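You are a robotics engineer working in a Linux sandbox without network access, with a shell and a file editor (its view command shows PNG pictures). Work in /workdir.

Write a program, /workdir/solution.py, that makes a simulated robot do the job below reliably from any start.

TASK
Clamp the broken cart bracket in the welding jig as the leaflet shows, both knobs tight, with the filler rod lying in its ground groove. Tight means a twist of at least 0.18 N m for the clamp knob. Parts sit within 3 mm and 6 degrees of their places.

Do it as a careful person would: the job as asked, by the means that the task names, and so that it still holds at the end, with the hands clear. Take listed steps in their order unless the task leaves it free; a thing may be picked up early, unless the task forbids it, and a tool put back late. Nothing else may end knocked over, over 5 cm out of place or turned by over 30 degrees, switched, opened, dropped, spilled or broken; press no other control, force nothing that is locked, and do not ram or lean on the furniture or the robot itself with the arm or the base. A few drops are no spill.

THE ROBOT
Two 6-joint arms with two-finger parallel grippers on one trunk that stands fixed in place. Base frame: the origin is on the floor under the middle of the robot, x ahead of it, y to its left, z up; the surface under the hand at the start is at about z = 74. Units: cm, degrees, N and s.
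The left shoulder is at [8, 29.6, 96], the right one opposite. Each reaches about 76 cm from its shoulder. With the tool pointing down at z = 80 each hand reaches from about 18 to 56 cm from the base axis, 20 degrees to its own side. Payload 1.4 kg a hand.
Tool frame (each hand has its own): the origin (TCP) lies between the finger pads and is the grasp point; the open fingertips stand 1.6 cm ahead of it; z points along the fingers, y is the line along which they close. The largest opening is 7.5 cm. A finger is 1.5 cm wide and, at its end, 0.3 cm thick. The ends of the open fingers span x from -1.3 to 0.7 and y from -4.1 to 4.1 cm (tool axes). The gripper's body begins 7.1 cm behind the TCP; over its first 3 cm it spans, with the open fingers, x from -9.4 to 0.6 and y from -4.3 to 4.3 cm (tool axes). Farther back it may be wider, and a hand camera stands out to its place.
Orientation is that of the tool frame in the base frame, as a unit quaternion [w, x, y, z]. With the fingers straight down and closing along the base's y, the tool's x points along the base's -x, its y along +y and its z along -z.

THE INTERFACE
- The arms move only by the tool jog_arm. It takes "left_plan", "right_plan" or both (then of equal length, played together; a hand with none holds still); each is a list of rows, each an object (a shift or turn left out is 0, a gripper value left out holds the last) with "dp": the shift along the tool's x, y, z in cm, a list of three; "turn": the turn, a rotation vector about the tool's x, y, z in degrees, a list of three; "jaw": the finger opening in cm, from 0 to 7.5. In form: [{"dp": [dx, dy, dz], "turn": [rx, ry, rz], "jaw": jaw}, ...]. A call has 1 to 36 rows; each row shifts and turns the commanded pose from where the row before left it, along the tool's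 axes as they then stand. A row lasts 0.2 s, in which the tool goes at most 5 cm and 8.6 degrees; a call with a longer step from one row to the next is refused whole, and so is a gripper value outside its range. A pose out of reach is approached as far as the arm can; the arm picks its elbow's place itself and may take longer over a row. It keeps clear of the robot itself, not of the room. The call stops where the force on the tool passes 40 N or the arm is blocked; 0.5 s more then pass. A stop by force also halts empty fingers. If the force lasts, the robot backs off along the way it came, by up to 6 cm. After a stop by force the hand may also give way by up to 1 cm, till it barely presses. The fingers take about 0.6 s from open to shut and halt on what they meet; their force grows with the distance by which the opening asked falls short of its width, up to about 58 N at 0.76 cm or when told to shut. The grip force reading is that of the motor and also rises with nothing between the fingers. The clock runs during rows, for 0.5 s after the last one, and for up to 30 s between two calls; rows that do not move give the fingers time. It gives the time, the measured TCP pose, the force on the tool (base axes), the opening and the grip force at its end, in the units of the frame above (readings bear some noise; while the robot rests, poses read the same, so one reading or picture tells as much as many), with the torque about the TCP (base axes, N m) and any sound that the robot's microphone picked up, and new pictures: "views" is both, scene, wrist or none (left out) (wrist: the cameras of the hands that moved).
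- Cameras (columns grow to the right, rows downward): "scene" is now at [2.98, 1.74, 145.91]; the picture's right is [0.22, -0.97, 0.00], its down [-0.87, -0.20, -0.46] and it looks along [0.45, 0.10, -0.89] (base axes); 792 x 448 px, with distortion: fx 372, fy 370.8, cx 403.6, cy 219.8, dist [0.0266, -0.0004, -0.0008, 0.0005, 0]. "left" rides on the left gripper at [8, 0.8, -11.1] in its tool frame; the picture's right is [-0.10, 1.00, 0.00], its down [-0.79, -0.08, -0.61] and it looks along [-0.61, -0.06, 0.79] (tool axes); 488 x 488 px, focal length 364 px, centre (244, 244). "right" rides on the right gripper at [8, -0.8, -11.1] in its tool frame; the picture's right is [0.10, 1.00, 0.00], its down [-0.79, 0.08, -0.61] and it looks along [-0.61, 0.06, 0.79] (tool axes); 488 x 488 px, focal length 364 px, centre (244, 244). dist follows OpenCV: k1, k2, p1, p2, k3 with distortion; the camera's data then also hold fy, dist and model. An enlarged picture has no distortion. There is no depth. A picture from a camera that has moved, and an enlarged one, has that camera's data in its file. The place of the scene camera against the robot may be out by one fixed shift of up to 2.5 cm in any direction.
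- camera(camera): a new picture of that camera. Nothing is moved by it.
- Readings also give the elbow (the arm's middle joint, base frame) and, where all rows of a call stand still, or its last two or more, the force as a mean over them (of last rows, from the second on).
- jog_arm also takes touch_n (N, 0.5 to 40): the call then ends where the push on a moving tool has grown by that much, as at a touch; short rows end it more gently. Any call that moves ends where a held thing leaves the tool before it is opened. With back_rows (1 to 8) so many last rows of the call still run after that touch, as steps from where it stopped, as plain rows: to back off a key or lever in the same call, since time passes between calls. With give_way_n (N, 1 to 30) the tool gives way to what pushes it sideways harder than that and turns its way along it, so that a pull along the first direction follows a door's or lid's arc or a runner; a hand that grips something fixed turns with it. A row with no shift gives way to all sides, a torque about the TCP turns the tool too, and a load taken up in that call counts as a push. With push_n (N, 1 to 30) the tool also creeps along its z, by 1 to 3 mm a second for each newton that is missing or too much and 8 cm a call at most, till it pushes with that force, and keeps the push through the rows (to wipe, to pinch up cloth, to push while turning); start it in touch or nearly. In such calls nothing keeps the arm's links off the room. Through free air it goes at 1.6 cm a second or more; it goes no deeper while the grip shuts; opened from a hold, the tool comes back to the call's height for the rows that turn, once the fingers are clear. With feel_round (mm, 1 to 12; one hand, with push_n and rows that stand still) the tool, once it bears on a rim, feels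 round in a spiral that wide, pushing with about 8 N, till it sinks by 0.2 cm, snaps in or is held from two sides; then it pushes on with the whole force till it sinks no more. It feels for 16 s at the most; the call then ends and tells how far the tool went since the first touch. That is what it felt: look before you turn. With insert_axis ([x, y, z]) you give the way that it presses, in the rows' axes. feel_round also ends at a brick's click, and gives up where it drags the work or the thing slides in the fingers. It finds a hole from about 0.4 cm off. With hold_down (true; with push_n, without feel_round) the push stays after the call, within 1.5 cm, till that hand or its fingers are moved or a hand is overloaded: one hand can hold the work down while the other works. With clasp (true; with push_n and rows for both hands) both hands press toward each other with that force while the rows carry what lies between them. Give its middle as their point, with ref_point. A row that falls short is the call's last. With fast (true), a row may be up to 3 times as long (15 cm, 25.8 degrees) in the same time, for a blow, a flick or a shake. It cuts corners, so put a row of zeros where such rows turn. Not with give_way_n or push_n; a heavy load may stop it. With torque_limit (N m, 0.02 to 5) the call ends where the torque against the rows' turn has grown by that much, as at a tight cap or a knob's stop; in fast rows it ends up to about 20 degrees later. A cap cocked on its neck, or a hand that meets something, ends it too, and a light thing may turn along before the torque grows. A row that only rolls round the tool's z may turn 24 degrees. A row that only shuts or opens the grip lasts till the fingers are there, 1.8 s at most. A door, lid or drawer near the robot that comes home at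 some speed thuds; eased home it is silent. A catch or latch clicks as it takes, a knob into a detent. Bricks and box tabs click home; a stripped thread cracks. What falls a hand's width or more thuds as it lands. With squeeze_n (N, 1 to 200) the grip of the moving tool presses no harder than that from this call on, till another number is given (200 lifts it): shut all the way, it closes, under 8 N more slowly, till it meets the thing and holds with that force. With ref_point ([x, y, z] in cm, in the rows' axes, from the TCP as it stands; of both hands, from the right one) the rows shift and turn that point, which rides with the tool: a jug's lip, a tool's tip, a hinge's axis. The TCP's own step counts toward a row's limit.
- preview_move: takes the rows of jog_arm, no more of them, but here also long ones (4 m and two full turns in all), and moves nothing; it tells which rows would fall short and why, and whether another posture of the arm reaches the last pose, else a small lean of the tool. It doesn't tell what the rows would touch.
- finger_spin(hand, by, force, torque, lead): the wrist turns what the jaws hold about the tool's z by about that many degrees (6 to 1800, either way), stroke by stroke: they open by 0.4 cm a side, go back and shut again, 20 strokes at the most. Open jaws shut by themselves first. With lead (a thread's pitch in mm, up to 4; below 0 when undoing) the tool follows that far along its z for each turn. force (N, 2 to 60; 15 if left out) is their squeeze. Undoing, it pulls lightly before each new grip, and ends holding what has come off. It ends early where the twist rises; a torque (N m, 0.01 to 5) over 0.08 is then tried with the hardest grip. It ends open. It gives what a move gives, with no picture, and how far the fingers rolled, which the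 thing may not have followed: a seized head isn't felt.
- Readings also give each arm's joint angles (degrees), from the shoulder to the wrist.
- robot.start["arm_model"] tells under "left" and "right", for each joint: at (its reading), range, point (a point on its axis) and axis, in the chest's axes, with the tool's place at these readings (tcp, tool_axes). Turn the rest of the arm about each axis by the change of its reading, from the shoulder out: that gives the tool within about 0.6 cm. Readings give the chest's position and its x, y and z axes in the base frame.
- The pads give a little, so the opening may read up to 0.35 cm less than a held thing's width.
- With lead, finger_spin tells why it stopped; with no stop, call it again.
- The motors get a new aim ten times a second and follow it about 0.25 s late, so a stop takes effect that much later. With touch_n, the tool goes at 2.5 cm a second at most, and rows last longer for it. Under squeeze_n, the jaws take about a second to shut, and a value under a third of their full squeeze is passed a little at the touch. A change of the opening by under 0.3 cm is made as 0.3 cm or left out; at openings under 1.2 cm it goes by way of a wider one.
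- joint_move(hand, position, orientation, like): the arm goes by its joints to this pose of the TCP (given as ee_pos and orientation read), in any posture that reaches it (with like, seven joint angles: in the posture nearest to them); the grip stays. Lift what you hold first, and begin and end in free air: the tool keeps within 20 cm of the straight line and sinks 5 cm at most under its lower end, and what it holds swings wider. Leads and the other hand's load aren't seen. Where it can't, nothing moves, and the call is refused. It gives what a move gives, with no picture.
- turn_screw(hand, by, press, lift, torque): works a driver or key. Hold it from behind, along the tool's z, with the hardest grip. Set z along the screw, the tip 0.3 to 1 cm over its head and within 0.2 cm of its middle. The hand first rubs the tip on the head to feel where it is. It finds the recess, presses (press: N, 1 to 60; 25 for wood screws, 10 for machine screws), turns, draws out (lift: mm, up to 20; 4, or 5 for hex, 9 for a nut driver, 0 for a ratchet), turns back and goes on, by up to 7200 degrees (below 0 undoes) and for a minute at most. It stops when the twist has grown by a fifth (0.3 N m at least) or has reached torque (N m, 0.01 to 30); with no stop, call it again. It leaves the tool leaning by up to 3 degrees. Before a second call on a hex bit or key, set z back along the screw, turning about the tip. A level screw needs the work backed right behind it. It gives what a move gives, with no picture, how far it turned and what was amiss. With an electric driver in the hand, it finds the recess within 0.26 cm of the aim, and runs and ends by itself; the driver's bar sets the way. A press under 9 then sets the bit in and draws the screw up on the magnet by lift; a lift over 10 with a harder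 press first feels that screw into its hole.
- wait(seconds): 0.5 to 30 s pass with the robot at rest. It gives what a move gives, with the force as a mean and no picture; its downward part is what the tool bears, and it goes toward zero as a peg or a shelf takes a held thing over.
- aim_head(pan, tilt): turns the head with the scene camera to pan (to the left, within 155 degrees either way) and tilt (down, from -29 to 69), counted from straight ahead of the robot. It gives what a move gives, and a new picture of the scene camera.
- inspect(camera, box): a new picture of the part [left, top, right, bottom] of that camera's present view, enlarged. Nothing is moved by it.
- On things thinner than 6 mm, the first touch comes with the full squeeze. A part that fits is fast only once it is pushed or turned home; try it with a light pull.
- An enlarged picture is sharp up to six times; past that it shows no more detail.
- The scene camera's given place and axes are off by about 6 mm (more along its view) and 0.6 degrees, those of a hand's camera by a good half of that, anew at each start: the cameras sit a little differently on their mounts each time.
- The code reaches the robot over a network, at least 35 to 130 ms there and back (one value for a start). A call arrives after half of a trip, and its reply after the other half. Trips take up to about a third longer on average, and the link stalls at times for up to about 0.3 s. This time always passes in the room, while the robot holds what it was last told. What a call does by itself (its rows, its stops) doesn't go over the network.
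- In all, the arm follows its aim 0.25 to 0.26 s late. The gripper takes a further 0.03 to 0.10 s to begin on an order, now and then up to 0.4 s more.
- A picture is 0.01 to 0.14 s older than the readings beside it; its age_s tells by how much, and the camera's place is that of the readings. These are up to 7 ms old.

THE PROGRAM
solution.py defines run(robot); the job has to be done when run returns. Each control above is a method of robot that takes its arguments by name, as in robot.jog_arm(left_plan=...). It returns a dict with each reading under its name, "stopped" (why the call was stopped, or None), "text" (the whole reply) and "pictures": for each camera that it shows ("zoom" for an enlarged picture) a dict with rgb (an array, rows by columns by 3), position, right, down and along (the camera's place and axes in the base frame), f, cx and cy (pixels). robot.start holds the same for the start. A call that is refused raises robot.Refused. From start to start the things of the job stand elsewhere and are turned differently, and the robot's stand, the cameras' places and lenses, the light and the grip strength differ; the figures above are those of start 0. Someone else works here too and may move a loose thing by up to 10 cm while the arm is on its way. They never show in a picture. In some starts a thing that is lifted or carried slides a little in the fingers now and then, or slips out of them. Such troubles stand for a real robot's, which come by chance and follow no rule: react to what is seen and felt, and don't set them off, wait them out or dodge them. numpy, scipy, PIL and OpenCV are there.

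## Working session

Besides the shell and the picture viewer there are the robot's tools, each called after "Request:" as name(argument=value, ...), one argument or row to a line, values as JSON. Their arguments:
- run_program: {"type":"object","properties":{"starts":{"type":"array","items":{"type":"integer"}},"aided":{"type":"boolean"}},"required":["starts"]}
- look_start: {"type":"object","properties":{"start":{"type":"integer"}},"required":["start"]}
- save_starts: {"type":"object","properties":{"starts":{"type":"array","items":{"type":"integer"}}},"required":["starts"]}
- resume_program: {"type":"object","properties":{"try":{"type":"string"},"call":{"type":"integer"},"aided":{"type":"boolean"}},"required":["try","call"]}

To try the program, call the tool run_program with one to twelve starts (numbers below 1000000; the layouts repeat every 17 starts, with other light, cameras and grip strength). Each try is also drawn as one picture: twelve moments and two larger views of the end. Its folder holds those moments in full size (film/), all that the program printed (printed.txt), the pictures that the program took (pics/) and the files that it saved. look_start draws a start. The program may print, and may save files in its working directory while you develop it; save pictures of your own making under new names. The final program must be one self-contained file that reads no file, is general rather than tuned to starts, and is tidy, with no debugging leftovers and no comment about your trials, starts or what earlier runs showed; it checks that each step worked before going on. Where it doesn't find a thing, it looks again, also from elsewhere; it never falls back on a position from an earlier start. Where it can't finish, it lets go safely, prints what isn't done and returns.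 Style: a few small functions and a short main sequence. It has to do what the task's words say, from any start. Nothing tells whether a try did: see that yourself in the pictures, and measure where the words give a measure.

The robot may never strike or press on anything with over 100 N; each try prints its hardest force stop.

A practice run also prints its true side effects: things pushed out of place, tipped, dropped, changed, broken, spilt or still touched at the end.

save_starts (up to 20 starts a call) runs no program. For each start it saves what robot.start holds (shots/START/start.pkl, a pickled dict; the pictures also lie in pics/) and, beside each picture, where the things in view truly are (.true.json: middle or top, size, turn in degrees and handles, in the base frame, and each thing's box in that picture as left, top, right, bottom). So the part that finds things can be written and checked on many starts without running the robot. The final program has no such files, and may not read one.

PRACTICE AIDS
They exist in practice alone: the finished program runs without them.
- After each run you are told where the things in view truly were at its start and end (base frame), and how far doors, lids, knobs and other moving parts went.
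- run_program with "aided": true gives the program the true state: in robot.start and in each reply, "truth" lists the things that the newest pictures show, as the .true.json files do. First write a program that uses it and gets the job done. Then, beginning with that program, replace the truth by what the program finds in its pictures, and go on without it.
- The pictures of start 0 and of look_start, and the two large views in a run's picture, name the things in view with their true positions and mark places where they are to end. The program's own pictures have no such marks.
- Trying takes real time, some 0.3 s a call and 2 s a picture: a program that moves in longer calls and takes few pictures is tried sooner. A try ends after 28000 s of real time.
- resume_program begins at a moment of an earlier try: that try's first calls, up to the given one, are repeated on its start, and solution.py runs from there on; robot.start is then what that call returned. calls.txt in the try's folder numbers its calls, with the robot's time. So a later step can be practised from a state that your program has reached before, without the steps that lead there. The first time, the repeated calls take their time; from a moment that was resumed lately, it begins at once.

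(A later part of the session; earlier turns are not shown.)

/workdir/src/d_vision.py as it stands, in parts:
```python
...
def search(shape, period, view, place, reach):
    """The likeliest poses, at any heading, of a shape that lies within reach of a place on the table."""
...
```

```bash
cd /workdir && cat > t60.py <<'E'
import glob,re,sys,numpy as np
np.set_printoptions(precision=2,suppress=True,linewidth=200)
def arr(s): return np.array(s.split(),float)
for f in sorted(glob.glob('runs/04[235]_start*/dbg.txt')):
    blocks=re.split(r'\n(?=\[\d+ \d+s\] STEP)',open(f).read())[1:]
    for b in blocks:
        ats=re.findall(r' at \[(.*?)\]',b)
        if len(ats)>=2:
            w=b.split('\n')[0].split(); t=arr(re.findall(r'\[(.*?)\]',b.split('\n')[0])[2])
            print(f[5:-8],w[3],w[4],'yaw/tilt',t[3:5])
            c,s=np.cos(np.radians(t[3])),np.sin(np.radians(t[3])); R=np.array([[c,s],[-s,c]])
            last=None
            for l in b.split('\n'):
                m=re.search(r'(miss|at|down) \[(.*?)\]',l)
                if m and m[1]=='miss': last=arr(m[2])
                elif m: 
                    a=arr(m[2]); print('     ',m[1],'lined',-(R@last[3:5]) if m[1]=='at' else '','seen',R@a[3:5],'z',a[5].round(2),'rot',a[:3])
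E
python3 t60.py
```

```text
042_start260 block left yaw/tilt [ 0.25 15.  ]
      at lined [-0.05  0.02] seen [-0.04  0.01] z -0.26 rot [ 1.33 -1.69  0.13]
      down lined  seen [-0.03  0.  ] z 0.69 rot [ 1.31 -1.64 -0.07]
      at lined [ 0.02 -0.  ] seen [-0.06 -0.01] z -0.26 rot [ 1.8  -1.46 -0.  ]
      down lined  seen [-0.06 -0.01] z 0.69 rot [ 1.63 -1.5  -0.08]
      at lined [-0.02  0.05] seen [-0.07 -0.02] z -0.26 rot [ 1.59 -1.33  0.05]
      down lined  seen [-0.06 -0.01] z 0.69 rot [ 1.53 -1.35 -0.07]
042_start261 strap right yaw/tilt [-0.78 20.  ]
      at lined [ 0.08 -0.04] seen [0.14 0.01] z -0.05 rot [-0.02 -0.25  0.1 ]
      at lined [-0.02 -0.  ] seen [-0.08  0.06] z -0.49 rot [ 0.43  0.19 -0.1 ]
      down lined  seen [-0.1   0.06] z 0.2 rot [ 0.45  0.19 -0.12]
042_start262 heel right yaw/tilt [90.01 40.  ]
      at lined [0.04 0.03] seen [ 0.15 -0.03] z -0.37 rot [ 0.12 -0.14  0.01]
      down lined  seen [ 0.36 -0.12] z 3.9 rot [ 1.55  0.01 -0.16]
      at lined [ 0.04 -0.07] seen [-0.04 -0.1 ] z -0.51 rot [ 0.1  -0.27 -0.13]
      down lined  seen [-0.06 -0.07] z -0.05 rot [-0.09 -0.05 -0.14]
042_start262 strap left yaw/tilt [ 0.01 30.  ]
      at lined [0.   0.02] seen [0.09 0.06] z -0.24 rot [-0.25 -0.74 -0.32]
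      at lined [-0.07 -0.02] seen [0.03 0.02] z -0.31 rot [-0.06 -0.09 -0.2 ]
      down lined  seen [0.06 0.01] z 0.03 rot [-0.18 -0.22 -0.16]
042_start268 pin left yaw/tilt [-30.29  40.  ]
      at lined [0.06 0.02] seen [0.01 0.04] z -0.04 rot [-0.1   0.11 -0.75]
      at lined [-0.01 -0.02] seen [ 0.01 -0.  ] z -0.03 rot [-0.18 -0.28 -0.52]
      at lined [-0.02 -0.08] seen [0. 0.] z -0.06 rot [ 0.34 -0.29 -0.3 ]
042_start269 strap right yaw/tilt [ 0.75 40.  ]
      at lined [0.03 0.03] seen [0.   0.02] z -0.22 rot [-0.38 -0.21  0.08]
      at lined [0.03 0.02] seen [ 0.06 -0.01] z -0.19 rot [-0.11 -0.22 -0.09]
      at lined [-0.04  0.03] seen [-0.05  0.  ] z -0.6 rot [-0.05  0.13 -0.42]
      down lined  seen [-0.01  0.01] z 0.03 rot [ 0.31  0.63 -0.07]
043_start274 pin left yaw/tilt [-75.38  35.  ]
      at lined [-0. -0.] seen [ 0.07 -0.01] z -0.04 rot [-0.22 -0.35  0.44]
      at lined [-0.02  0.05] seen [-0.13 -0.01] z -0.64 rot [-0.27 -0.11 -0.22]
      down lined  seen [-0.04  0.  ] z 0.04 rot [-0.28  0.09 -0.05]
043_start278 strap right yaw/tilt [ 0.19 20.  ]
      at lined [0.07 0.03] seen [0.13 0.05] z -0.03 rot [ 0.08 -0.11 -0.11]
      at lined [ 0.03 -0.02] seen [-0.06  0.07] z -0.24 rot [0.51 0.15 0.32]
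      at lined [0.06 0.01] seen [-0.06  0.07] z -0.46 rot [0.18 0.14 0.21]
      down lined  seen [-0.04  0.06] z 0.08 rot [0.21 0.21 0.17]
043_start286 pin left yaw/tilt [-89.53  45.  ]
      at lined [ 0.01 -0.  ] seen [0.11 0.09] z 0.07 rot [-0.53 -0.19  0.44]
      at lined [-0.06 -0.01] seen [-0.1  -0.02] z -0.44 rot [ 0.05  0.1  -0.18]
      down lined  seen [-0.1  -0.02] z 0.08 rot [-0.1   0.06 -0.27]
043_start287 pin left yaw/tilt [-45.96  35.  ]
      at lined [-0.03  0.04] seen [0.06 0.  ] z -0.15 rot [-0.82 -0.34 -0.06]
      at lined [-0.08 -0.04] seen [ 0.01 -0.04] z -0.53 rot [ 0.17  0.18 -0.14]
      down lined  seen [ 0.06 -0.03] z -0.01 rot [-0.48 -0.08 -0.28]
043_start288 round left yaw/tilt [75.28 -0.  ]
      at lined [-0.01 -0.02] seen [-0.04 -0.06] z -0.14 rot [-0.34 -0.38  0.15]
      at lined [ 0.01 -0.02] seen [0.04 0.05] z -0.59 rot [-0.11 -0.1  -0.02]
      down lined  seen [-0.03  0.03] z 0.21 rot [-0.26 -0.   -0.01]
043_start288 strap left yaw/tilt [ 0.28 20.  ]
      at lined [ 0.01 -0.08] seen [-0.07 -0.04] z -0.25 rot [-0.14 -0.03 -0.32]
      at lined [-0.01 -0.02] seen [-0.07 -0.06] z -0.72 rot [-0.22  0.26 -0.43]
      down lined  seen [-0.06 -0.05] z 0.11 rot [-0.14  0.33 -0.41]
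045_start297 pin left yaw/tilt [-44.87  30.  ]
      at lined [-0.02 -0.04] seen [ 0.04 -0.03] z -0.11 rot [-0.07 -0.18 -0.03]
      at lined [ 0.02 -0.04] seen [-0.01 -0.04] z -0.65 rot [-0.02  0.13  0.32]
      down lined  seen [ 0.01 -0.01] z 0.05 rot [-0.05  0.01  0.28]
045_start299 pin left yaw/tilt [-89.74  45.  ]
      at lined [ 0.04 -0.  ] seen [0.   0.02] z -0.07 rot [-0.3   0.09  0.31]
      at lined [0.09 0.04] seen [-0.   -0.01] z -0.09 rot [-0.29  0.28  0.52]
      at lined [ 0.07 -0.03] seen [-0.11 -0.09] z -0.71 rot [-0.31  0.34  0.18]
      down lined  seen [-0.11 -0.09] z 0.07 rot [-0.3   0.19 -0.05]
045_start299 strap left yaw/tilt [ 0.26 40.  ]
      at lined [-0.02 -0.01] seen [ 0.03 -0.01] z -0.24 rot [-0.27  0.12 -0.03]
      at lined [-0.01  0.02] seen [ 0.08 -0.1 ] z -0.27 rot [-0.46  0.06 -0.14]
      down lined  seen [ 0.08 -0.1 ] z 1.46 rot [ 0.53 -0.11  0.28]
      at lined [-0.03 -0.01] seen [ 0.07 -0.07] z -0.32 rot [0.07 0.18 0.  ]
      down lined  seen [0.06 0.01] z -0.0 rot [ 0.22 -0.25 -0.05]
045_start302 strap right yaw/tilt [-0.06 40.  ]
      at lined [-0. -0.] seen [0.08 0.03] z -0.24 rot [0.25 0.11 0.09]
      at lined [-0. -0.] seen [ 0.   -0.03] z -0.28 rot [-0.52  0.02 -1.26]
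      down lined  seen [ 0.24 -0.02] z -0.08 rot [0.  0.6 0.5]
045_start302 knob left yaw/tilt [ 5.94 35.  ]
      at lined [0.02 0.09] seen [0.09 0.05] z -0.06 rot [-0.01 -0.22  0.19]
      at lined [ 0.01 -0.01] seen [-0.1  -0.12] z -0.15 rot [-0.45 -0.26 -0.37]
045_start303 pin left yaw/tilt [-89.97  45.  ]
      at lined [0.02 0.07] seen [-0.09 -0.04] z -0.05 rot [-0.33  0.57 -0.01]
      at lined [0.03 0.03] seen [0.02 0.03] z 0.03 rot [-0.62  0.5  -0.65]
      at lined [ 0.07 -0.04] seen [ 0.04 -0.03] z 0.04 rot [-0.58  0.56 -0.12]
045_start303 strap right yaw/tilt [ 0.03 40.  ]
      at lined [-0.02 -0.04] seen [ 0.19 -0.05] z -0.13 rot [ 0.1  -0.2  -0.27]
      at lined [-0.04  0.04] seen [ 0.03 -0.01] z -0.74 rot [-0.08 -0.29 -0.28]
      down lined  seen [ 0.09 -0.01] z -0.02 rot [0.49 0.18 0.23]
045_start309 strap left yaw/tilt [ 0.12 40.  ]
      at lined [-0.02 -0.03] seen [-0.01 -0.04] z -0.17 rot [-0.5  -0.54 -0.25]
      at lined [0.01 0.05] seen [0.02 0.04] z -0.2 rot [ 0.12  0.22 -0.14]
      at lined [ 0.01 -0.  ] seen [-0.07 -0.03] z -0.41 rot [ 0.17 -0.04 -0.58]
      down lined  seen [-0.02 -0.01] z -0.04 rot [ 0.6   1.13 -0.15]
```

```bash
cd /workdir; ls; wc -l src/*; cat final.py; cat build.py
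```

```text
build.py
dbg.py
dev.py
e1.py
ed.py
final.py
mont.py
old
pics
res.py
runs
shots
solution.py
src
st.py
st2.py
start0
t1.py
t10.py
t11.py
t12.py
t13.py
t14.py
t15.py
t16.py
t17.py
t18.py
t19.py
t2.py
t20.py
t21.py
t22.py
t23.py
t24.py
t25.py
t26.py
t27.py
t28.py
t29.py
t3.py
t30.py
t31.py
t32.py
t33.py
t34.py
t35.py
t36.py
t37.py
t38.py
t39.py
t4.py
t40.py
t41.py
t42.py
t43.py
t44.py
t45.py
t46.py
t47.py
t48.py
t49.py
t5.py
t50.py
t51.py
t52.py
t53.py
t54.py
t55.py
t56.py
t57.py
t58.py
t59.py
t6.py
t60.py
t7.py
t8.py
t9.py
v
x1.py
x10.py
x11.py
x12.py
x13.py
x2.py
x3.py
x4.py
x5.py
x6.py
x7.py
x8.py
x9.py
  110 src/a_math.py
   97 src/b_shapes.py
  137 src/c_parts.py
  173 src/d_vision.py
  103 src/e_survey.py
  187 src/f_arm.py
  154 src/g_bench.py
  271 src/h_plan.py
  220 src/i_handle.py
   62 src/j_knob.py
   91 src/k_hunt.py
  168 src/l_main.py
 1773 total
import glob,re,sys
parts=[open(f).read().strip('\n') for f in sorted(glob.glob('src/[a-y]_*.py'))]
text='\n\n\n'.join(parts)+'\n'
lines=[l for l in text.split('\n') if not re.match(r'\s*(DBG\(|else: DBG\(|SNAP\(|@logged)',l)]
text='\n'.join(lines)
text=text.replace('''as trouble:
            continue''',''':
            continue''').replace('Refused) :','Refused):')
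assert 'DBG' not in text and 'SNAP' not in text
open(sys.argv[1] if len(sys.argv)>1 else 'solution.py','w').write(text)
compile(text,'solution.py','exec')
print(len(lines),'lines; longest',max(map(len,lines)))
import glob,sys
parts=[open(f).read().strip('\n') for f in sorted(glob.glob('src/[a-y]_*.py'))]
extra=[open(f).read() for f in sys.argv[1:]]
open('solution.py','w').write('\n\n\n'.join(parts[:1]+[open('dbg.py').read()]+parts[1:]+extra).rstrip('\n')+'\n')
```

```bash
cd /workdir; python3 final.py; cat src/a_math.py src/b_shapes.py src/c_parts.py
```

```text
1764 lines; longest 130
"""Sets up the broken cart bracket in the welding jig, in the order that the leaflet shows.

Lengths are in cm and angles in degrees. A pose is a 4 x 4 matrix; a motion is six numbers, a
rotation vector and a shift. Everything is measured by fitting edge models of the parts to pictures.
"""
import collections
import functools
import itertools

import cv2
import numpy as np
from scipy import ndimage
from scipy.spatial import ConvexHull
from scipy.spatial.transform import Rotation

TABLE = 74.0
SIDE = {"left": 1.0, "right": -1.0}
X, Y, UP = np.eye(3)
DOWN = np.diag([-1.0, 1.0, -1.0])


class Trouble(Exception):
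    """A step that did not work."""


# ---------------------------------------------------------------- poses

def rot(vector):
    return cv2.Rodrigues(np.radians(np.asarray(vector, float)))[0]


def rotvec(R):
    return Rotation.from_matrix(R).as_rotvec(degrees=True)


def pose(place=(0, 0, 0), R=None):
    T = np.eye(4)
    T[:3, 3] = place
    if R is not None:
        T[:3, :3] = R
    return T


def flat(x=0.0, y=0.0, z=0.0, yaw=0.0):
    return pose((x, y, z), rot(yaw * UP))


def inv(T):
    return pose(-T[:3, :3].T @ T[:3, 3], T[:3, :3].T)


def apply(T, points):
    return points @ T[:3, :3].T + T[:3, 3]


def about(place, vector):
    """A turn about an axis through a place; also for many at once."""
    R = Rotation.from_rotvec(vector, degrees=True).as_matrix()
    T = np.zeros((*R.shape[:-2], 4, 4)) + np.eye(4)
    T[..., :3, :3], T[..., :3, 3] = R, place - (R @ place[..., None])[..., 0]
    return T


def moved(T, motion):
    return pose(T[:3, 3] + motion[3:], rot(motion[:3]) @ T[:3, :3])


def motion_between(A, B):
    return np.r_[rotvec(B[:3, :3] @ A[:3, :3].T), B[:3, 3] - A[:3, 3]]


def raised(T, height):
    return pose(height * UP) @ T


def heading(T):
    return bearing(T[:, 0])


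def bearing(vector):
    return np.degrees(np.arctan2(vector[1], vector[0]))


def righting(direction):
    """The smallest turn that brings a direction upward."""
    return unit(np.cross(direction, UP) + 1e-7 * X) * np.degrees(np.arccos(np.clip(unit(direction)[2], -1, 1)))


def norm(vectors):
    return np.linalg.norm(vectors, axis=-1)


def unit(vectors):
    return vectors / np.maximum(norm(vectors), 1e-9)[..., None]


def spread(turn, shift):
    """The covariance of a motion with these standard deviations."""
    return np.diag(np.r_[np.ones(3) * turn, np.ones(3) * shift] ** 2)


def tool(place, yaw=0.0, tilt=0.0, lean=0.0):
    """A tool pose: pointing down, leant sideways, tilted away from its camera, then turned."""
    return pose(place, rot([0, 0, yaw]) @ rot([0, -tilt, 0]) @ rot([lean, 0, 0]) @ DOWN)


def tool_numbers(T):
    """The place, yaw, tilt and lean of a tool pose."""
    angles = Rotation.from_matrix(T[:3, :3] @ DOWN).as_euler("ZYX", degrees=True)
    return np.r_[T[:3, 3], angles * [1, -1, 1]]
# ---------------------------------------------------------------- shapes

def circle(radius, x=0.0, y=0.0, angles=np.arange(0, 360, 15.0)):
    return np.c_[x + radius * np.cos(np.radians(angles)), y + radius * np.sin(np.radians(angles))]


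def oblong(x0, x1, y0, y1, corner=0.0):
    middles = [(x1 - corner, y1 - corner), (x0 + corner, y1 - corner),
               (x0 + corner, y0 + corner), (x1 - corner, y0 + corner)]
    arc = np.linspace(0, 90, 5 if corner else 1)
    return np.vstack([circle(corner, x, y, arc + 90 * i) for i, (x, y) in enumerate(middles)])


def level(outline, z):
    return np.c_[outline, np.full(len(outline), z)]


class Shape:
    """Points along the edges of a thing, and the convex solids that it is made of.

    A row of `edges` holds a place, the edge's direction, the normals of its two faces, whether it
    is a sharp crease, and the length that it stands for. A solid is its corners and its planes.
    """

    def __init__(self, edges=np.zeros((0, 14)), solids=()):
        self.edges, self.solids = edges, list(solids)

    def __add__(self, other):
        return Shape(np.vstack([self.edges, other.edges]), self.solids + other.solids)

    def at(self, T):
        edges = self.edges.copy()
        edges[:, :12] = (edges[:, :12].reshape(-1, 3) @ T[:3, :3].T).reshape(-1, 12)
        edges[:, :3] += T[:3, 3]
        back = inv(T)
        return Shape(edges, [(apply(T, corners), planes @ back) for corners, planes in self.solids])

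    def corners(self):
        return np.vstack([corners for corners, _ in self.solids])

    def middle(self):
        return (self.corners().min(0) + self.corners().max(0)) / 2

    def hides(self, points, eye, margin):
        """Which points lie behind the shape, grown by the margin, as seen from the eye."""
        hidden = np.zeros(len(points), bool)
        sight = unit(points - eye)
        for corners, planes in self.solids:
            middle = corners.mean(0)
            miss = (middle - eye) @ (middle - eye) - (sight @ (middle - eye)) ** 2
            near = np.flatnonzero(~hidden & (miss < (norm(corners - middle).max() + 0.3) ** 2))
            outside = points[near] @ planes[:, :3].T + planes[:, 3] - margin
            rate = (eye - points[near]) @ planes[:, :3].T + 1e-9
            crossing = -outside / rate
            hidden[near] = np.where(rate < 0, crossing, 0).max(1) < np.where(rate > 0, crossing, 1).min(1)
        return hidden


def edge(a, b, face, other_face, crease=True, spacing=0.15):
    length = norm(b - a)
    count = int(length / spacing) + 1
    places = a + np.outer((np.arange(count) + 0.5) / count, b - a)
    return np.c_[places, np.tile(np.r_[unit(b - a), face, other_face, crease, length / count], (count, 1))]


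def skin(*rings, foot=True):
    """The edges of a surface through closed rings, from the lowest to the highest."""
    bands = [unit(np.cross(np.roll(a, -1, 0) - a, b - a)) for a, b in zip(rings, rings[1:])]
    count = len(rings[0])
    faces = [np.tile(-UP, (count, 1)), *bands, np.tile(UP, (count, 1))]
    rows = []
    for (k, ring), i in itertools.product(enumerate(rings), range(count)):
        face, above, beside = faces[k][i], faces[k + 1][i], faces[k][i - 1]
        if k or foot:
            rows.append(edge(ring[i], ring[(i + 1) % count], face, above, face @ above < 0.8))
        if k:
            rows.append(edge(rings[k - 1][i], ring[i], face, beside, face @ beside < 0.7))
    return Shape(np.vstack(rows))


def solid(*rings):
    corners = np.vstack(rings)
    return Shape(solids=[(corners, np.unique(ConvexHull(corners).equations.round(4), axis=0))])


def convex(*rings, foot=True):
    return skin(*rings, foot=foot) + solid(*rings)


def prism(outline, bottom, top, foot=True):
    return convex(level(outline, bottom), level(outline, top), foot=foot)


def rim(outline, z):
    """The edge of a hole in a level face, which is the underside at height 0."""
    ring, face = level(outline, z), UP if z else -UP
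    return Shape(np.vstack([edge(a, b, face, face) for a, b in zip(ring, np.roll(ring, -1, 0))]))
# ---------------------------------------------------------------- the jig and its parts

PLATE, BOSS = 1.65, 2.34                      # heights of the jig's plate and of its bosses
PIN_X, PIN_Y = -1.15, 8.6
STUD_X, DOWEL_X, POST_Y = 2.07, 4.7, 4.245
STUD_TOP, DOWEL_TOP = 6.23, 5.95


def post(radius, tip_radius, taper, x, y, bottom, top):
    return convex(level(circle(radius, x, y), bottom), level(circle(radius, x, y), top - taper),
                  level(circle(tip_radius, x, y), top), foot=False)


def jig_shape():
    shape = prism(oblong(-6.7, 6.7, -13.62, 13.62, 0.6), 0, PLATE) + rim(oblong(-4.3, 1.95, -1.7, 1.7), PLATE)
    for s in (1, -1):
        shape += prism(circle(1.525, PIN_X, s * PIN_Y), PLATE, BOSS, foot=False)
        shape += rim(circle(0.66, PIN_X, s * PIN_Y), BOSS)
        shape += post(0.39, 0.3, 0.1, STUD_X, s * POST_Y, PLATE, STUD_TOP)
        shape += post(0.3, 0.15, 0.25, DOWEL_X, s * POST_Y, PLATE, DOWEL_TOP)
    return shape


def half_shape(head):
    """Half of the bracket: a head around the origin, and a bevelled shank along -y."""
    def rings(outline):
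        return [level(np.vstack([outline, [-1.47, -length], [1.47, -length]]), z)
                for length, z in ((8.55, 0), (8.55, 1.585), (8.13, 2))]

    return (skin(*rings(head)) + rim(circle(0.66), 2) + solid(level(head, 0), level(head, 2))
            + solid(*rings([[1.47, 0], [-1.47, 0]])))


def knob_shape():
    angles = np.arange(0, 360, 9.0)
    star = circle(1, angles=angles) * (1.637 + 0.193 * np.cos(np.radians(5 * angles)))[:, None]
    shape = skin(level(star, 1.15), level(star, 2.07), level(0.872 * star, 2.3)) + prism(circle(0.88), 0, 1.15)
    for k in range(5):
        lobe = np.vstack([star[np.arange(8 * k - 4, 8 * k + 5)], [0, 0]])
        shape += solid(level(lobe, 1.15), level(lobe, 2.07), level(0.872 * lobe, 2.3))
    return shape


def rest_shape():
    shape = prism(oblong(-3.4, 3.4, -1.5, 1.5), 0, 0.3)
    for x in (-2.22, 2.22):
        shape += prism(oblong(x - 0.4, x + 0.4, -1.5, 1.5), 0.3, 1.4, foot=False)
        for y in (-0.5, 0.5):
            shape += prism(oblong(x - 0.4, x + 0.4, y - 0.15, y + 0.15), 1.4, 1.7, foot=False)
    return shape


def finger_shape(s):
    rings = [level(oblong(-0.706 - 0.728 * (1.644 - z), front, *sorted([s * 0.03, s * (0.03 + thick)])), z)
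             for z, front, thick in ((-5, 0.6, 2.35), (-1.127, 0.614, 0.714), (1.644, 0.554, 0.265))]
    shape = skin(*rings, foot=False) + solid(*rings[:2]) + solid(*rings[1:])
    shape.edges[:, 12] = 0
    return shape


SQUARE = oblong(-2.41, 2.41, -2.03, 2.42, 0.43)
SHAPES = {
    "jig": jig_shape(),
    "block": prism(oblong(-3, 3, -1.6, 1.6), 0, 2),
    "pin": convex(*[level(circle(r), z) for r, z in ((0.45, 0), (0.6, 0.15), (0.6, 5.25), (0.45, 5.4))]),
    "heel": prism(oblong(-0.79, 0.79, -6, 6, 0.2), 0, 2.8)
            + rim(circle(0.36, 0, POST_Y), 2.8) + rim(circle(0.36, 0, -POST_Y), 2.8),
    "round": half_shape(circle(2.25, angles=np.linspace(-49.2, 229.2, 32))),
    "square": half_shape(np.vstack([[1.47, -2.03], SQUARE[15:], SQUARE[:15], [-1.47, -2.03]])),
    "strap": sum((rim(circle(0.47), z) + rim(circle(0.37, DOWEL_X - STUD_X), z) for z in (0, 1)),
                 prism(oblong(-4.24, 3.52, -1.08, 1.08, 0.385), 0, 1)),
    "knob": knob_shape(),
    "rod": prism(circle(0.25), -3.5, 3.5).at(pose((0, 0, 0.25), rot([0, 90, 0]))),
    "pin block": prism(oblong(-2, 2, -4.2, 4.2), 0, 2.3),
    "rod rest": rest_shape(),
}
PERIOD = {"block": 180, "pin": 15, "heel": 180, "knob": 72, "rod": 180, "pin block": 180, "rod rest": 180}
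COLOUR = {"block": "copper", "heel": "blue", "strap": "red"}
HOLDERS = {"pin block": ("pin", [flat(0, 2.2, 0.5), flat(0, -2.2, 0.5)]), "rod rest": ("rod", [flat(z=1.4)])}
# Where the fingers take a part, the line along which they close, and a price. Dear grips only move it about.
DEAR = 2
SHANK_GRIPS = [((0, -5, 1.15), X, 1.3), ((0, -7.4, 1.15), X, 1.8), ((0, -2.5, 1), UP, DEAR)]
GRIPS = {
    "block": [((0, 0, 1.85), Y, 0), ((0, 0, 1.85), X, 1.5), ((0, 0, 1), X, DEAR),
              ((-1.5, 0, 1), Y, DEAR), ((-1.5, 0, 1), UP, DEAR)],
    "pin": [((0, 0, 3.95), axis, 0) for axis in level(circle(1)[:12], 0)]
           + [((0, 0, z), Y, DEAR + abs(z - 2.7) / 2) for z in (0.3, 1.2, 1.9, 2.7, 5.1)],
    "heel": [((0, y, 1.95), X, abs(y) / 3) for y in (0, -2, 2, -4.5, 4.5)] + [((0, y, 1.4), UP, DEAR) for y in (-4, 0, 4)],
    "round": [((0, 0, 1.15), rot(yaw * UP) @ X, abs(yaw) / 30) for yaw in (0, -15, 15, -30, 30)] + SHANK_GRIPS,
    "square": [((0, -0.8, 1.15), X, 0), ((0, 1, 1.15), X, 0.7)] + SHANK_GRIPS,
    "strap": [((x, 0, 0.95), Y, abs(x) / 3) for x in (0, -1.8, 1.5, -3.2, 2.6)] + [((-2.5, 0, 0.5), UP, DEAR)],
    "knob": [((0, 0, 1.75), rot(yaw * UP) @ X, 0) for yaw in range(0, 180, 36)] + [((0, 0, 1.65), Y, DEAR)],
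    "rod": [((x, 0, 0.25), Y, DEAR * (x != 0) + abs(x) / 5) for x in (0, -1.2, 1.2, -2.6, 2.6, -3.1, 3.1)],
}
# The directions in a part that may point upward when it has fallen over.
FALLEN = {"block": [Y, -X], "pin": [X], "heel": [X, Y], "strap": [Y, -X, X], "knob": [-UP, X, 0.874 * X + 0.486 * UP],
          "round": [-UP, Y, 0.1 * Y + X, 0.1 * Y - X], "square": [-UP, Y, 0.13 * Y + X, 0.13 * Y - X]}
# The leaflet's steps: a part, its pose in the jig, and the height at which it first meets the jig.
STEPS = [
    ("block", flat(-1.17, 0, 0.34), PLATE),
    ("pin", flat(PIN_X, -PIN_Y, 0.4), BOSS),
    ("pin", flat(PIN_X, PIN_Y, 0.4), BOSS),
    ("heel", flat(DOWEL_X, 0, PLATE), DOWEL_TOP),
    ("round", flat(PIN_X, PIN_Y, BOSS), 5.8),
    ("square", flat(PIN_X, -PIN_Y, BOSS, 180), 5.8),
    ("strap", flat(STUD_X, POST_Y, 4.42), STUD_TOP),
    ("strap", flat(STUD_X, -POST_Y, 4.42), STUD_TOP),
    ("knob", flat(STUD_X, POST_Y, 5.45), STUD_TOP),
    ("knob", flat(STUD_X, -POST_Y, 5.45), STUD_TOP),
    ("rod", flat(PIN_X, 0, 4), 4.34),
]
# How far from its place the hand stops lowering a part.
RELEASE = {"block": (0, 0, 0.35), "knob": (0, 0, 0.65), "rod": (0.05, 0, 0.42)}
STROKE, PITCH = 72, 0.125    # a knob's turn from lobe to lobe, and its thread
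FINGERS = {s: finger_shape(s) for s in (1, -1)}
PALM = (solid(level(oblong(-5.6, 0.6, -4.3, 4.3), -5), level(oblong(-9.4, 0.6, -4.3, 4.3), -7.1),
              level(oblong(-9.4, 0.6, -5, 5), -12))
        + solid(level(circle(3.6, -4.4), -12), level(circle(3.6, -4.4), -20)))
CAMERA_BOX = solid(*[level(oblong(x0, x1, -2.4, 2.4), z) for x0, x1, z in ((0.6, 9, -14.5), (0.6, 10.6, -12.7), (7, 9.1, -10.3))])


def fingers(opening):
    return FINGERS[1].at(pose((0, opening / 2, 0))) + FINGERS[-1].at(pose((0, -opening / 2, 0)))


def rests(kind, fallen=True):
    """The poses in which a thing lies on the ground around the origin: upright, or also fallen over."""
    for up in [UP] + FALLEN.get(kind, []) * int(fallen):
        T = pose(R=rot(righting(up)))
        shape = SHAPES[kind].at(T)
        yield pose(-np.r_[shape.middle()[:2], shape.corners()[:, 2].min()]) @ T


def levelled(kind, T):
    """A thing's pose turned about its middle to the nearest way in which it can lie."""
    up = max((T[:3, :3] @ rest[2, :3] for rest in rests(kind)), key=lambda up: up[2])
    return about(apply(T, SHAPES[kind].middle()), righting(up)) @ T
```

```bash
cd /workdir; cat src/i_handle.py src/j_knob.py
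```

```text
# ---------------------------------------------------------------- picking up and putting in

def locate(bench, arm, thing, expected, distance):
    """Where a thing shows from the hand, found by way of its holder if it is in one."""
    slot, shape = (thing.seat[1], bench.filled(thing.seat[0])) if thing.seat else (np.eye(4), thing.shape)
    view, turns = arm.look(), (-8, 0, 8) if distance > 1 else (0,)
    others = Shape() if thing.seat else bench.scene(thing).at(expected @ inv(thing.pose))
    from_above = unit(view.camera[:3, 3] - expected[:3, 3])[2]    # a view from the side tells little of the heading
    covariance = spread([0.7, 0.7, np.clip(6 * from_above, 0.3, 3)], [distance / 2, distance / 2, 0.3])
    seen, score, _ = sweep(shape, expected @ inv(slot), view, covariance, distance, turns, others)
    DBG('   locate', thing.kind, score, motion_between(expected, seen @ slot), view=view, shapes=[shape.at(seen)])
    if score < 0.3:
        raise Trouble(f"the {thing.kind} is not where it was")
    if thing.seat:
        seen, _, _ = fit(thing.shape, seen @ slot, [view], spread(1, 0.05), 0.2, thing.seat[0].shape.at(seen))
    return seen


def approach(bench, arm, thing, grasp, opening):
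    """Bring the hand to a pose in a thing's frame, by sight. Gives the thing's pose."""
    seen = thing.pose
    above = apply(seen, thing.shape.corners())[:, 2].max() - apply(seen @ grasp, FINGERS[1].corners())[:, 2].min()
    travel(bench, arm, raised(seen @ grasp, above + 3), jaw=opening, rest=8)
    for distance, height in ((2.5, above + 0.7), (0.5, 0)):
        seen = locate(bench, arm, thing, seen, distance)
        arm.nudge(raised(seen @ grasp, height), arm.mean_pose)
    if norm(motion_between(arm.mean_pose, seen @ grasp)[3:]) > 0.15:
        arm.nudge(seen @ grasp, arm.mean_pose)
    return seen


def pick(bench, move):
    arm, thing = move.arm, move.thing
    seen = approach(bench, arm, thing, move.start, move.opening)
    off = motion_between(np.eye(4), inv(arm.pose) @ seen @ move.start)
    thing.hold = moved(np.eye(4), off * (0, 1, 0, 1, 0, 1)) @ inv(move.grasp)
    arm.grip(0)
    thing.seat = None
    DBG('   gripped', arm.opening, move.width, move.span, off, arm.force)
    if not max(move.width - 0.55, 0.2) < arm.opening < max(move.span, move.width) + 0.35:
        arm.grip(move.opening)
        raise Trouble(f"the fingers missed the {thing.kind}")
    arm.load = thing
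    arm.nudge(raised(arm.pose, 3))


def push(bench, move):
    approach(bench, move.arm, move.thing, move.start, 0)
    way = ((move.end - move.thing.pose) @ move.start)[:3, 3]
    move.arm.nudge(pose(1.2 * way) @ move.arm.pose, pace=0.15)
    bench.record(move.thing, move.end)


def pull(bench, move):
    """Slip a finger under the lobes of a knob, pinch them and draw the knob back over the table."""
    arm, way = move.arm, (move.end - move.thing.pose)[:3, 3]
    approach(bench, arm, move.thing, move.start, move.opening)
    for share, opening in ((-0.2, 0), (1, move.opening)):
        arm.nudge(pose(share * way) @ arm.pose, pace=0.15)
        arm.grip(opening)
        DBG('   pull', tool_numbers(arm.pose), arm.force, arm.opening)
    arm.nudge(pose(0.3 * way) @ arm.pose)
    bench.record(move.thing, move.end)


def on_jig(bench, view, distance):
    """Put a picture's camera pose right by the jig in it. Gives whether the jig was seen."""
    seen, score, _ = sweep(bench.fixture(), bench.jig, view, spread(1.5, 1), distance)
    if score > 0.35:
        view.camera, view.slack = bench.jig @ inv(seen) @ view.camera, 0.05
    else: DBG('      NOT on jig', score, view=view, shapes=[bench.fixture().at(seen)])
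    return score > 0.35


def sight_hand(bench, arm, distance=0.5):
    """The true pose of a hand over the jig, and the picture that shows it."""
    view = arm.look()
    if arm.load:
        view.screen += arm.load.shape.at(arm.pose @ arm.load.hold)
    if not (on_jig(bench, view, distance) or on_jig(bench, view, 3)):
        raise Trouble("the hand does not see the jig")
    hand = view.camera @ inv(arm.mount)
    view.screen = (fingers(arm.opening) + PALM).at(hand)
    return hand, view


def measure(bench, arm):
    """Look at a held part over the jig from both hands, to learn its hold. Gives its true pose."""
    SNAP('measure', bench, arm)
    thing = arm.load
    hand, own = sight_hand(bench, arm, 1.5)
    expected, fixture = hand @ thing.hold, bench.fixture().at(bench.jig)
    far = bench.other(arm).look(expected[:3, 3] / 2 + bench.jig[:3, 3] / 2, 20)
    far.screen = own.screen + CAMERA_BOX.at(hand) + thing.shape.at(expected)
    views = [own, far] if on_jig(bench, far, 2.5) else [own]
    far.screen = own.screen + CAMERA_BOX.at(hand)
    seen, score = fuse(thing.shape, expected, views, spread(2.5, 0.35), 0.9, fixture)
    DBG('   measure', score, 'slid', motion_between(thing.hold, inv(hand) @ seen), 'hand', motion_between(arm.pose, hand), views=views, shapes=[fixture, thing.shape.at(seen)])
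    if score < 0.4:
        raise Trouble(f"the {thing.kind} is not seen in the hand")
    thing.hold = inv(hand) @ seen
    return seen


def held_pose(bench, arm):
    return sight_hand(bench, arm)[0] @ arm.load.hold


def line_up(bench, arm, target):
    """Bring a held part to a pose over the jig. Gives its true pose."""
    thing, seen = arm.load, measure(bench, arm)
    lever = 0.5 * norm(thing.shape.corners()[:, :2]).max()
    for k in range(8):
        miss = motion_between(seen, target)
        miss[2] *= PERIOD.get(thing.kind, 360) > 90
        off = norm(miss[3:5]) + lever * np.radians(abs(miss[2]))
        DBG('      miss', miss, off)
        if off < 0.05 + 0.01 * k and abs(miss[5]) < 0.25 and norm(miss[:2]) < 0.8:
            break
        gain = 1 if norm(miss[3:]) > 0.5 else np.r_[0.7, 0.7, 0.8, 0.8, 0.8, 0.4]
        arm.nudge(arm.pose @ thing.hold @ inv(seen) @ moved(seen, gain * miss) @ inv(thing.hold))
        seen = held_pose(bench, arm)
    return seen


def sink(arm, depth):
    """Lower the aim slowly. Gives by how much the hand stayed behind."""
    start = arm.pose
    if not arm.nudge(raised(start, -depth), start, pace=0.1):
        return np.inf
    DBG('      sink', depth, motion_between(start, arm.pose), arm.force, arm.moment)
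    return depth - start[2, 3] + arm.pose[2, 3]


def lower(arm, depth):
    """Sink in small steps, by that much or till the held part bears on something; then ease off."""
    steps, lag = max(int(np.ceil(depth / 0.6)), 1), 0
    for _ in range(steps):
        lag += sink(arm, depth / steps)
        if lag > 0.55:
            break
    if 0.4 < lag < np.inf:
        sink(arm, 0.2 - lag)


def corner_first(bench, arm, over):
    """Dip a corner of the block into the pocket, slide it against the walls and level it there."""
    def tipped(inset, height, share=1):
        corner = bench.jig @ pose(apply(inv(bench.jig) @ over, arm.load.shape.corners()).min(0))
        return corner @ pose((inset, inset, height), rot([9 * share, -5 * share, 0])) @ inv(corner) @ over

    seen = line_up(bench, arm, tipped(0.3, 0.3))
    dipped, cornered, sunk = (arm.pose @ arm.load.hold @ inv(seen) @ T @ inv(arm.load.hold)
                                  for T in (tipped(0.3, -0.35), tipped(-0.45, -0.35), tipped(-0.4, -0.8, 0)))
    for target, origin in ((dipped, None), (dipped, None), (cornered, dipped), (sunk, cornered)):
        arm.nudge(target, origin, pace=0.1)
        DBG('      corner', motion_between(target, arm.pose), arm.force)


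def enter(bench, arm, goal, entry):
    """Start a held part into its place, which it meets this far over the goal. Gives how far is left."""
    kind = arm.load.kind
    hover = pose((-9 * (kind == "rod"), 0, entry + 2.5)) @ goal    # the dark rod shows only before the bright plate
    travel(bench, arm, hover @ inv(arm.load.hold), rest=8)
    if kind == "block":
        corner_first(bench, arm, raised(goal, entry))
    else:
        seen = line_up(bench, arm, raised(goal, entry + 0.4))
        sink(arm, seen[2, 3] - goal[2, 3] - max(entry - 0.7, -0.25))
    seen = held_pose(bench, arm)
    DBG('      at', motion_between(raised(goal, entry), seen))
    return seen[2, 3] - goal[2, 3]


def place(bench, arm, goal, entry):
    """Put a held part into its place, and let go once it is seen to be well in."""
    for _ in range(3):
        depth = enter(bench, arm, goal, entry)
        if depth < max(entry - 0.25, 0.3):
            lower(arm, depth + 0.1)
            seen = held_pose(bench, arm)
            DBG('      down', motion_between(goal, seen))
            if seen[2, 3] - goal[2, 3] < max(entry / 2, 0.65):
                return arm.grip(arm.opening + 0.9)
    raise Trouble(f"the {arm.load.kind} does not go in")


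def slide(bench, rod, goal):
    """Take the rod by its near end, and draw it along its groove. Gives the arm that did it."""
    off = apply(inv(goal), rod.pose[:3, 3])[0]
    start = goal @ flat(min(off, 0) - 2.6, 0, -0.4) @ pinching(np.zeros(3), 0, 22)
    arm = max(bench.arms, key=lambda arm: arm.spare(start))
    travel(bench, arm, raised(start, 3), jaw=2.3, rest=8)
    for height in (1, 0, 0):
        arm.nudge(arm.pose @ inv(sight_hand(bench, arm, 1.5)[0]) @ raised(start, height))
    arm.grip(0)
    end = pose(-off * goal[:3, 0]) @ arm.pose
    for _ in range(2):
        arm.nudge(end, pace=0.1)
        DBG('   slide', arm.opening, motion_between(end, arm.pose), arm.force)
    arm.grip(2.3)
    bench.record(rod, goal)
    return arm


def put_down(bench, arm, spot):
    """Set a held thing on the table."""
    thing = arm.load
    travel(bench, arm, raised(spot, 2) @ inv(thing.hold), rest=6)
    view = arm.look()
    seen, score = fuse(thing.shape, arm.pose @ thing.hold, [view], spread(2.5, 0.35), 0.9)
    DBG('   put down', score, motion_between(thing.hold, inv(arm.pose) @ seen), view=view, shapes=[thing.shape.at(seen)])
    if score > 0.45:
        thing.hold = inv(arm.pose) @ seen
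    spot = levelled(thing.kind, arm.pose @ thing.hold)
    spot = raised(spot, TABLE - apply(spot, thing.shape.corners())[:, 2].min())
    arm.nudge(raised(spot, 0.6) @ inv(thing.hold))
    lower(arm, (arm.pose @ thing.hold)[2, 3] - spot[2, 3] + 0.4)
    arm.grip(arm.opening + 1.5)
    bench.record(thing, spot)
# ---------------------------------------------------------------- the knobs

TIGHT = 0.33    # N m as read: twice what is asked, since the joints' friction shows in the reading


def swing(arm, seat, grasp, start, end, **options):
    """Turn the hand about the axis of a knob, following its thread."""
    angles = np.linspace(start, end, int(abs(end - start) / 7) + 2)[1:]
    aims = [arm.reading_for(seat @ flat(z=PITCH * angle / 360, yaw=angle) @ grasp) for angle in angles]
    done = arm.follow([arm.aim, *path_between(arm.aim, aims[0], 1.4), *aims[1:]], **options)
    DBG('      swing', round(start), round(end), done, arm.force, arm.moment, arm.opening)
    return done


def start_thread(bench, arm, goal, entry):
    """Set a held knob on its stud and turn it, till it holds against a light pull."""
    for _ in range(3):
        enter(bench, arm, goal, entry)
        hold = arm.load.hold
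        seat = flat(*(arm.truly(arm.aim) @ hold)[:3, 3], heading(arm.pose @ hold))
        swing(arm, seat, inv(hold), 0, -STROKE)
        if sink(arm, -1.1) < -0.68:
            sink(arm, 0.9)
            arm.grip(5)
            return swing(arm, seat, inv(hold), -STROKE, 0)
    raise Trouble("the knob does not take its thread")


def sight_knob(bench, arm, knob):
    """Measure how far a knob is screwed on. Gives its pose as the arm has to take it."""
    hand, view = sight_hand(bench, arm)
    seen, score, _ = fit(knob.shape, knob.pose, [view], spread([0.3, 0.3, 8], [0.02, 0.02, 0.2]), 0.3)
    DBG('   knob', score, motion_between(knob.pose, seen), seen[2, 3] - TABLE, view=view, shapes=[knob.shape.at(seen)])
    if score > 0.3:
        knob.pose = raised(knob.pose, seen[2, 3] - knob.pose[2, 3])
    return arm.pose @ inv(hand) @ knob.pose


def turn_knob(arm, seat, grasp):
    """One stroke, in small steps from where the twist rises. Yields the twist after each of those."""
    if not swing(arm, seat, grasp, 0, -STROKE - 1, jaw=0, torque_limit=0.25):
        for angle in np.arange(heading(inv(seat) @ arm.pose @ inv(grasp)), 4 - STROKE, -6):
            swing(arm, seat, grasp, angle, angle - 6, rest=3)
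            yield arm.moment[2]


def tighten(bench, arm, knob, grasp):
    """Screw a knob down until two readings have shown it tight."""
    tight = 0
    for stroke in range(50):
        if stroke % 5 == 0:
            seat = sight_knob(bench, arm, knob)
            arm.nudge(seat @ grasp)
            arm.aim = arm.reading_for(seat @ grasp)
        for twist in turn_knob(arm, seat, grasp):
            tight += twist > TIGHT
            if tight == 2:
                knob.pose = knob.pose @ flat(yaw=heading(inv(seat) @ arm.pose @ inv(grasp)))
                return arm.grip(5)
        swing(arm, seat, grasp, -STROKE, 0, jaw=5)
        seat, knob.pose = (raised(T, -PITCH * STROKE / 360) for T in (seat, knob.pose))
    raise Trouble("the knob does not get tight")
```

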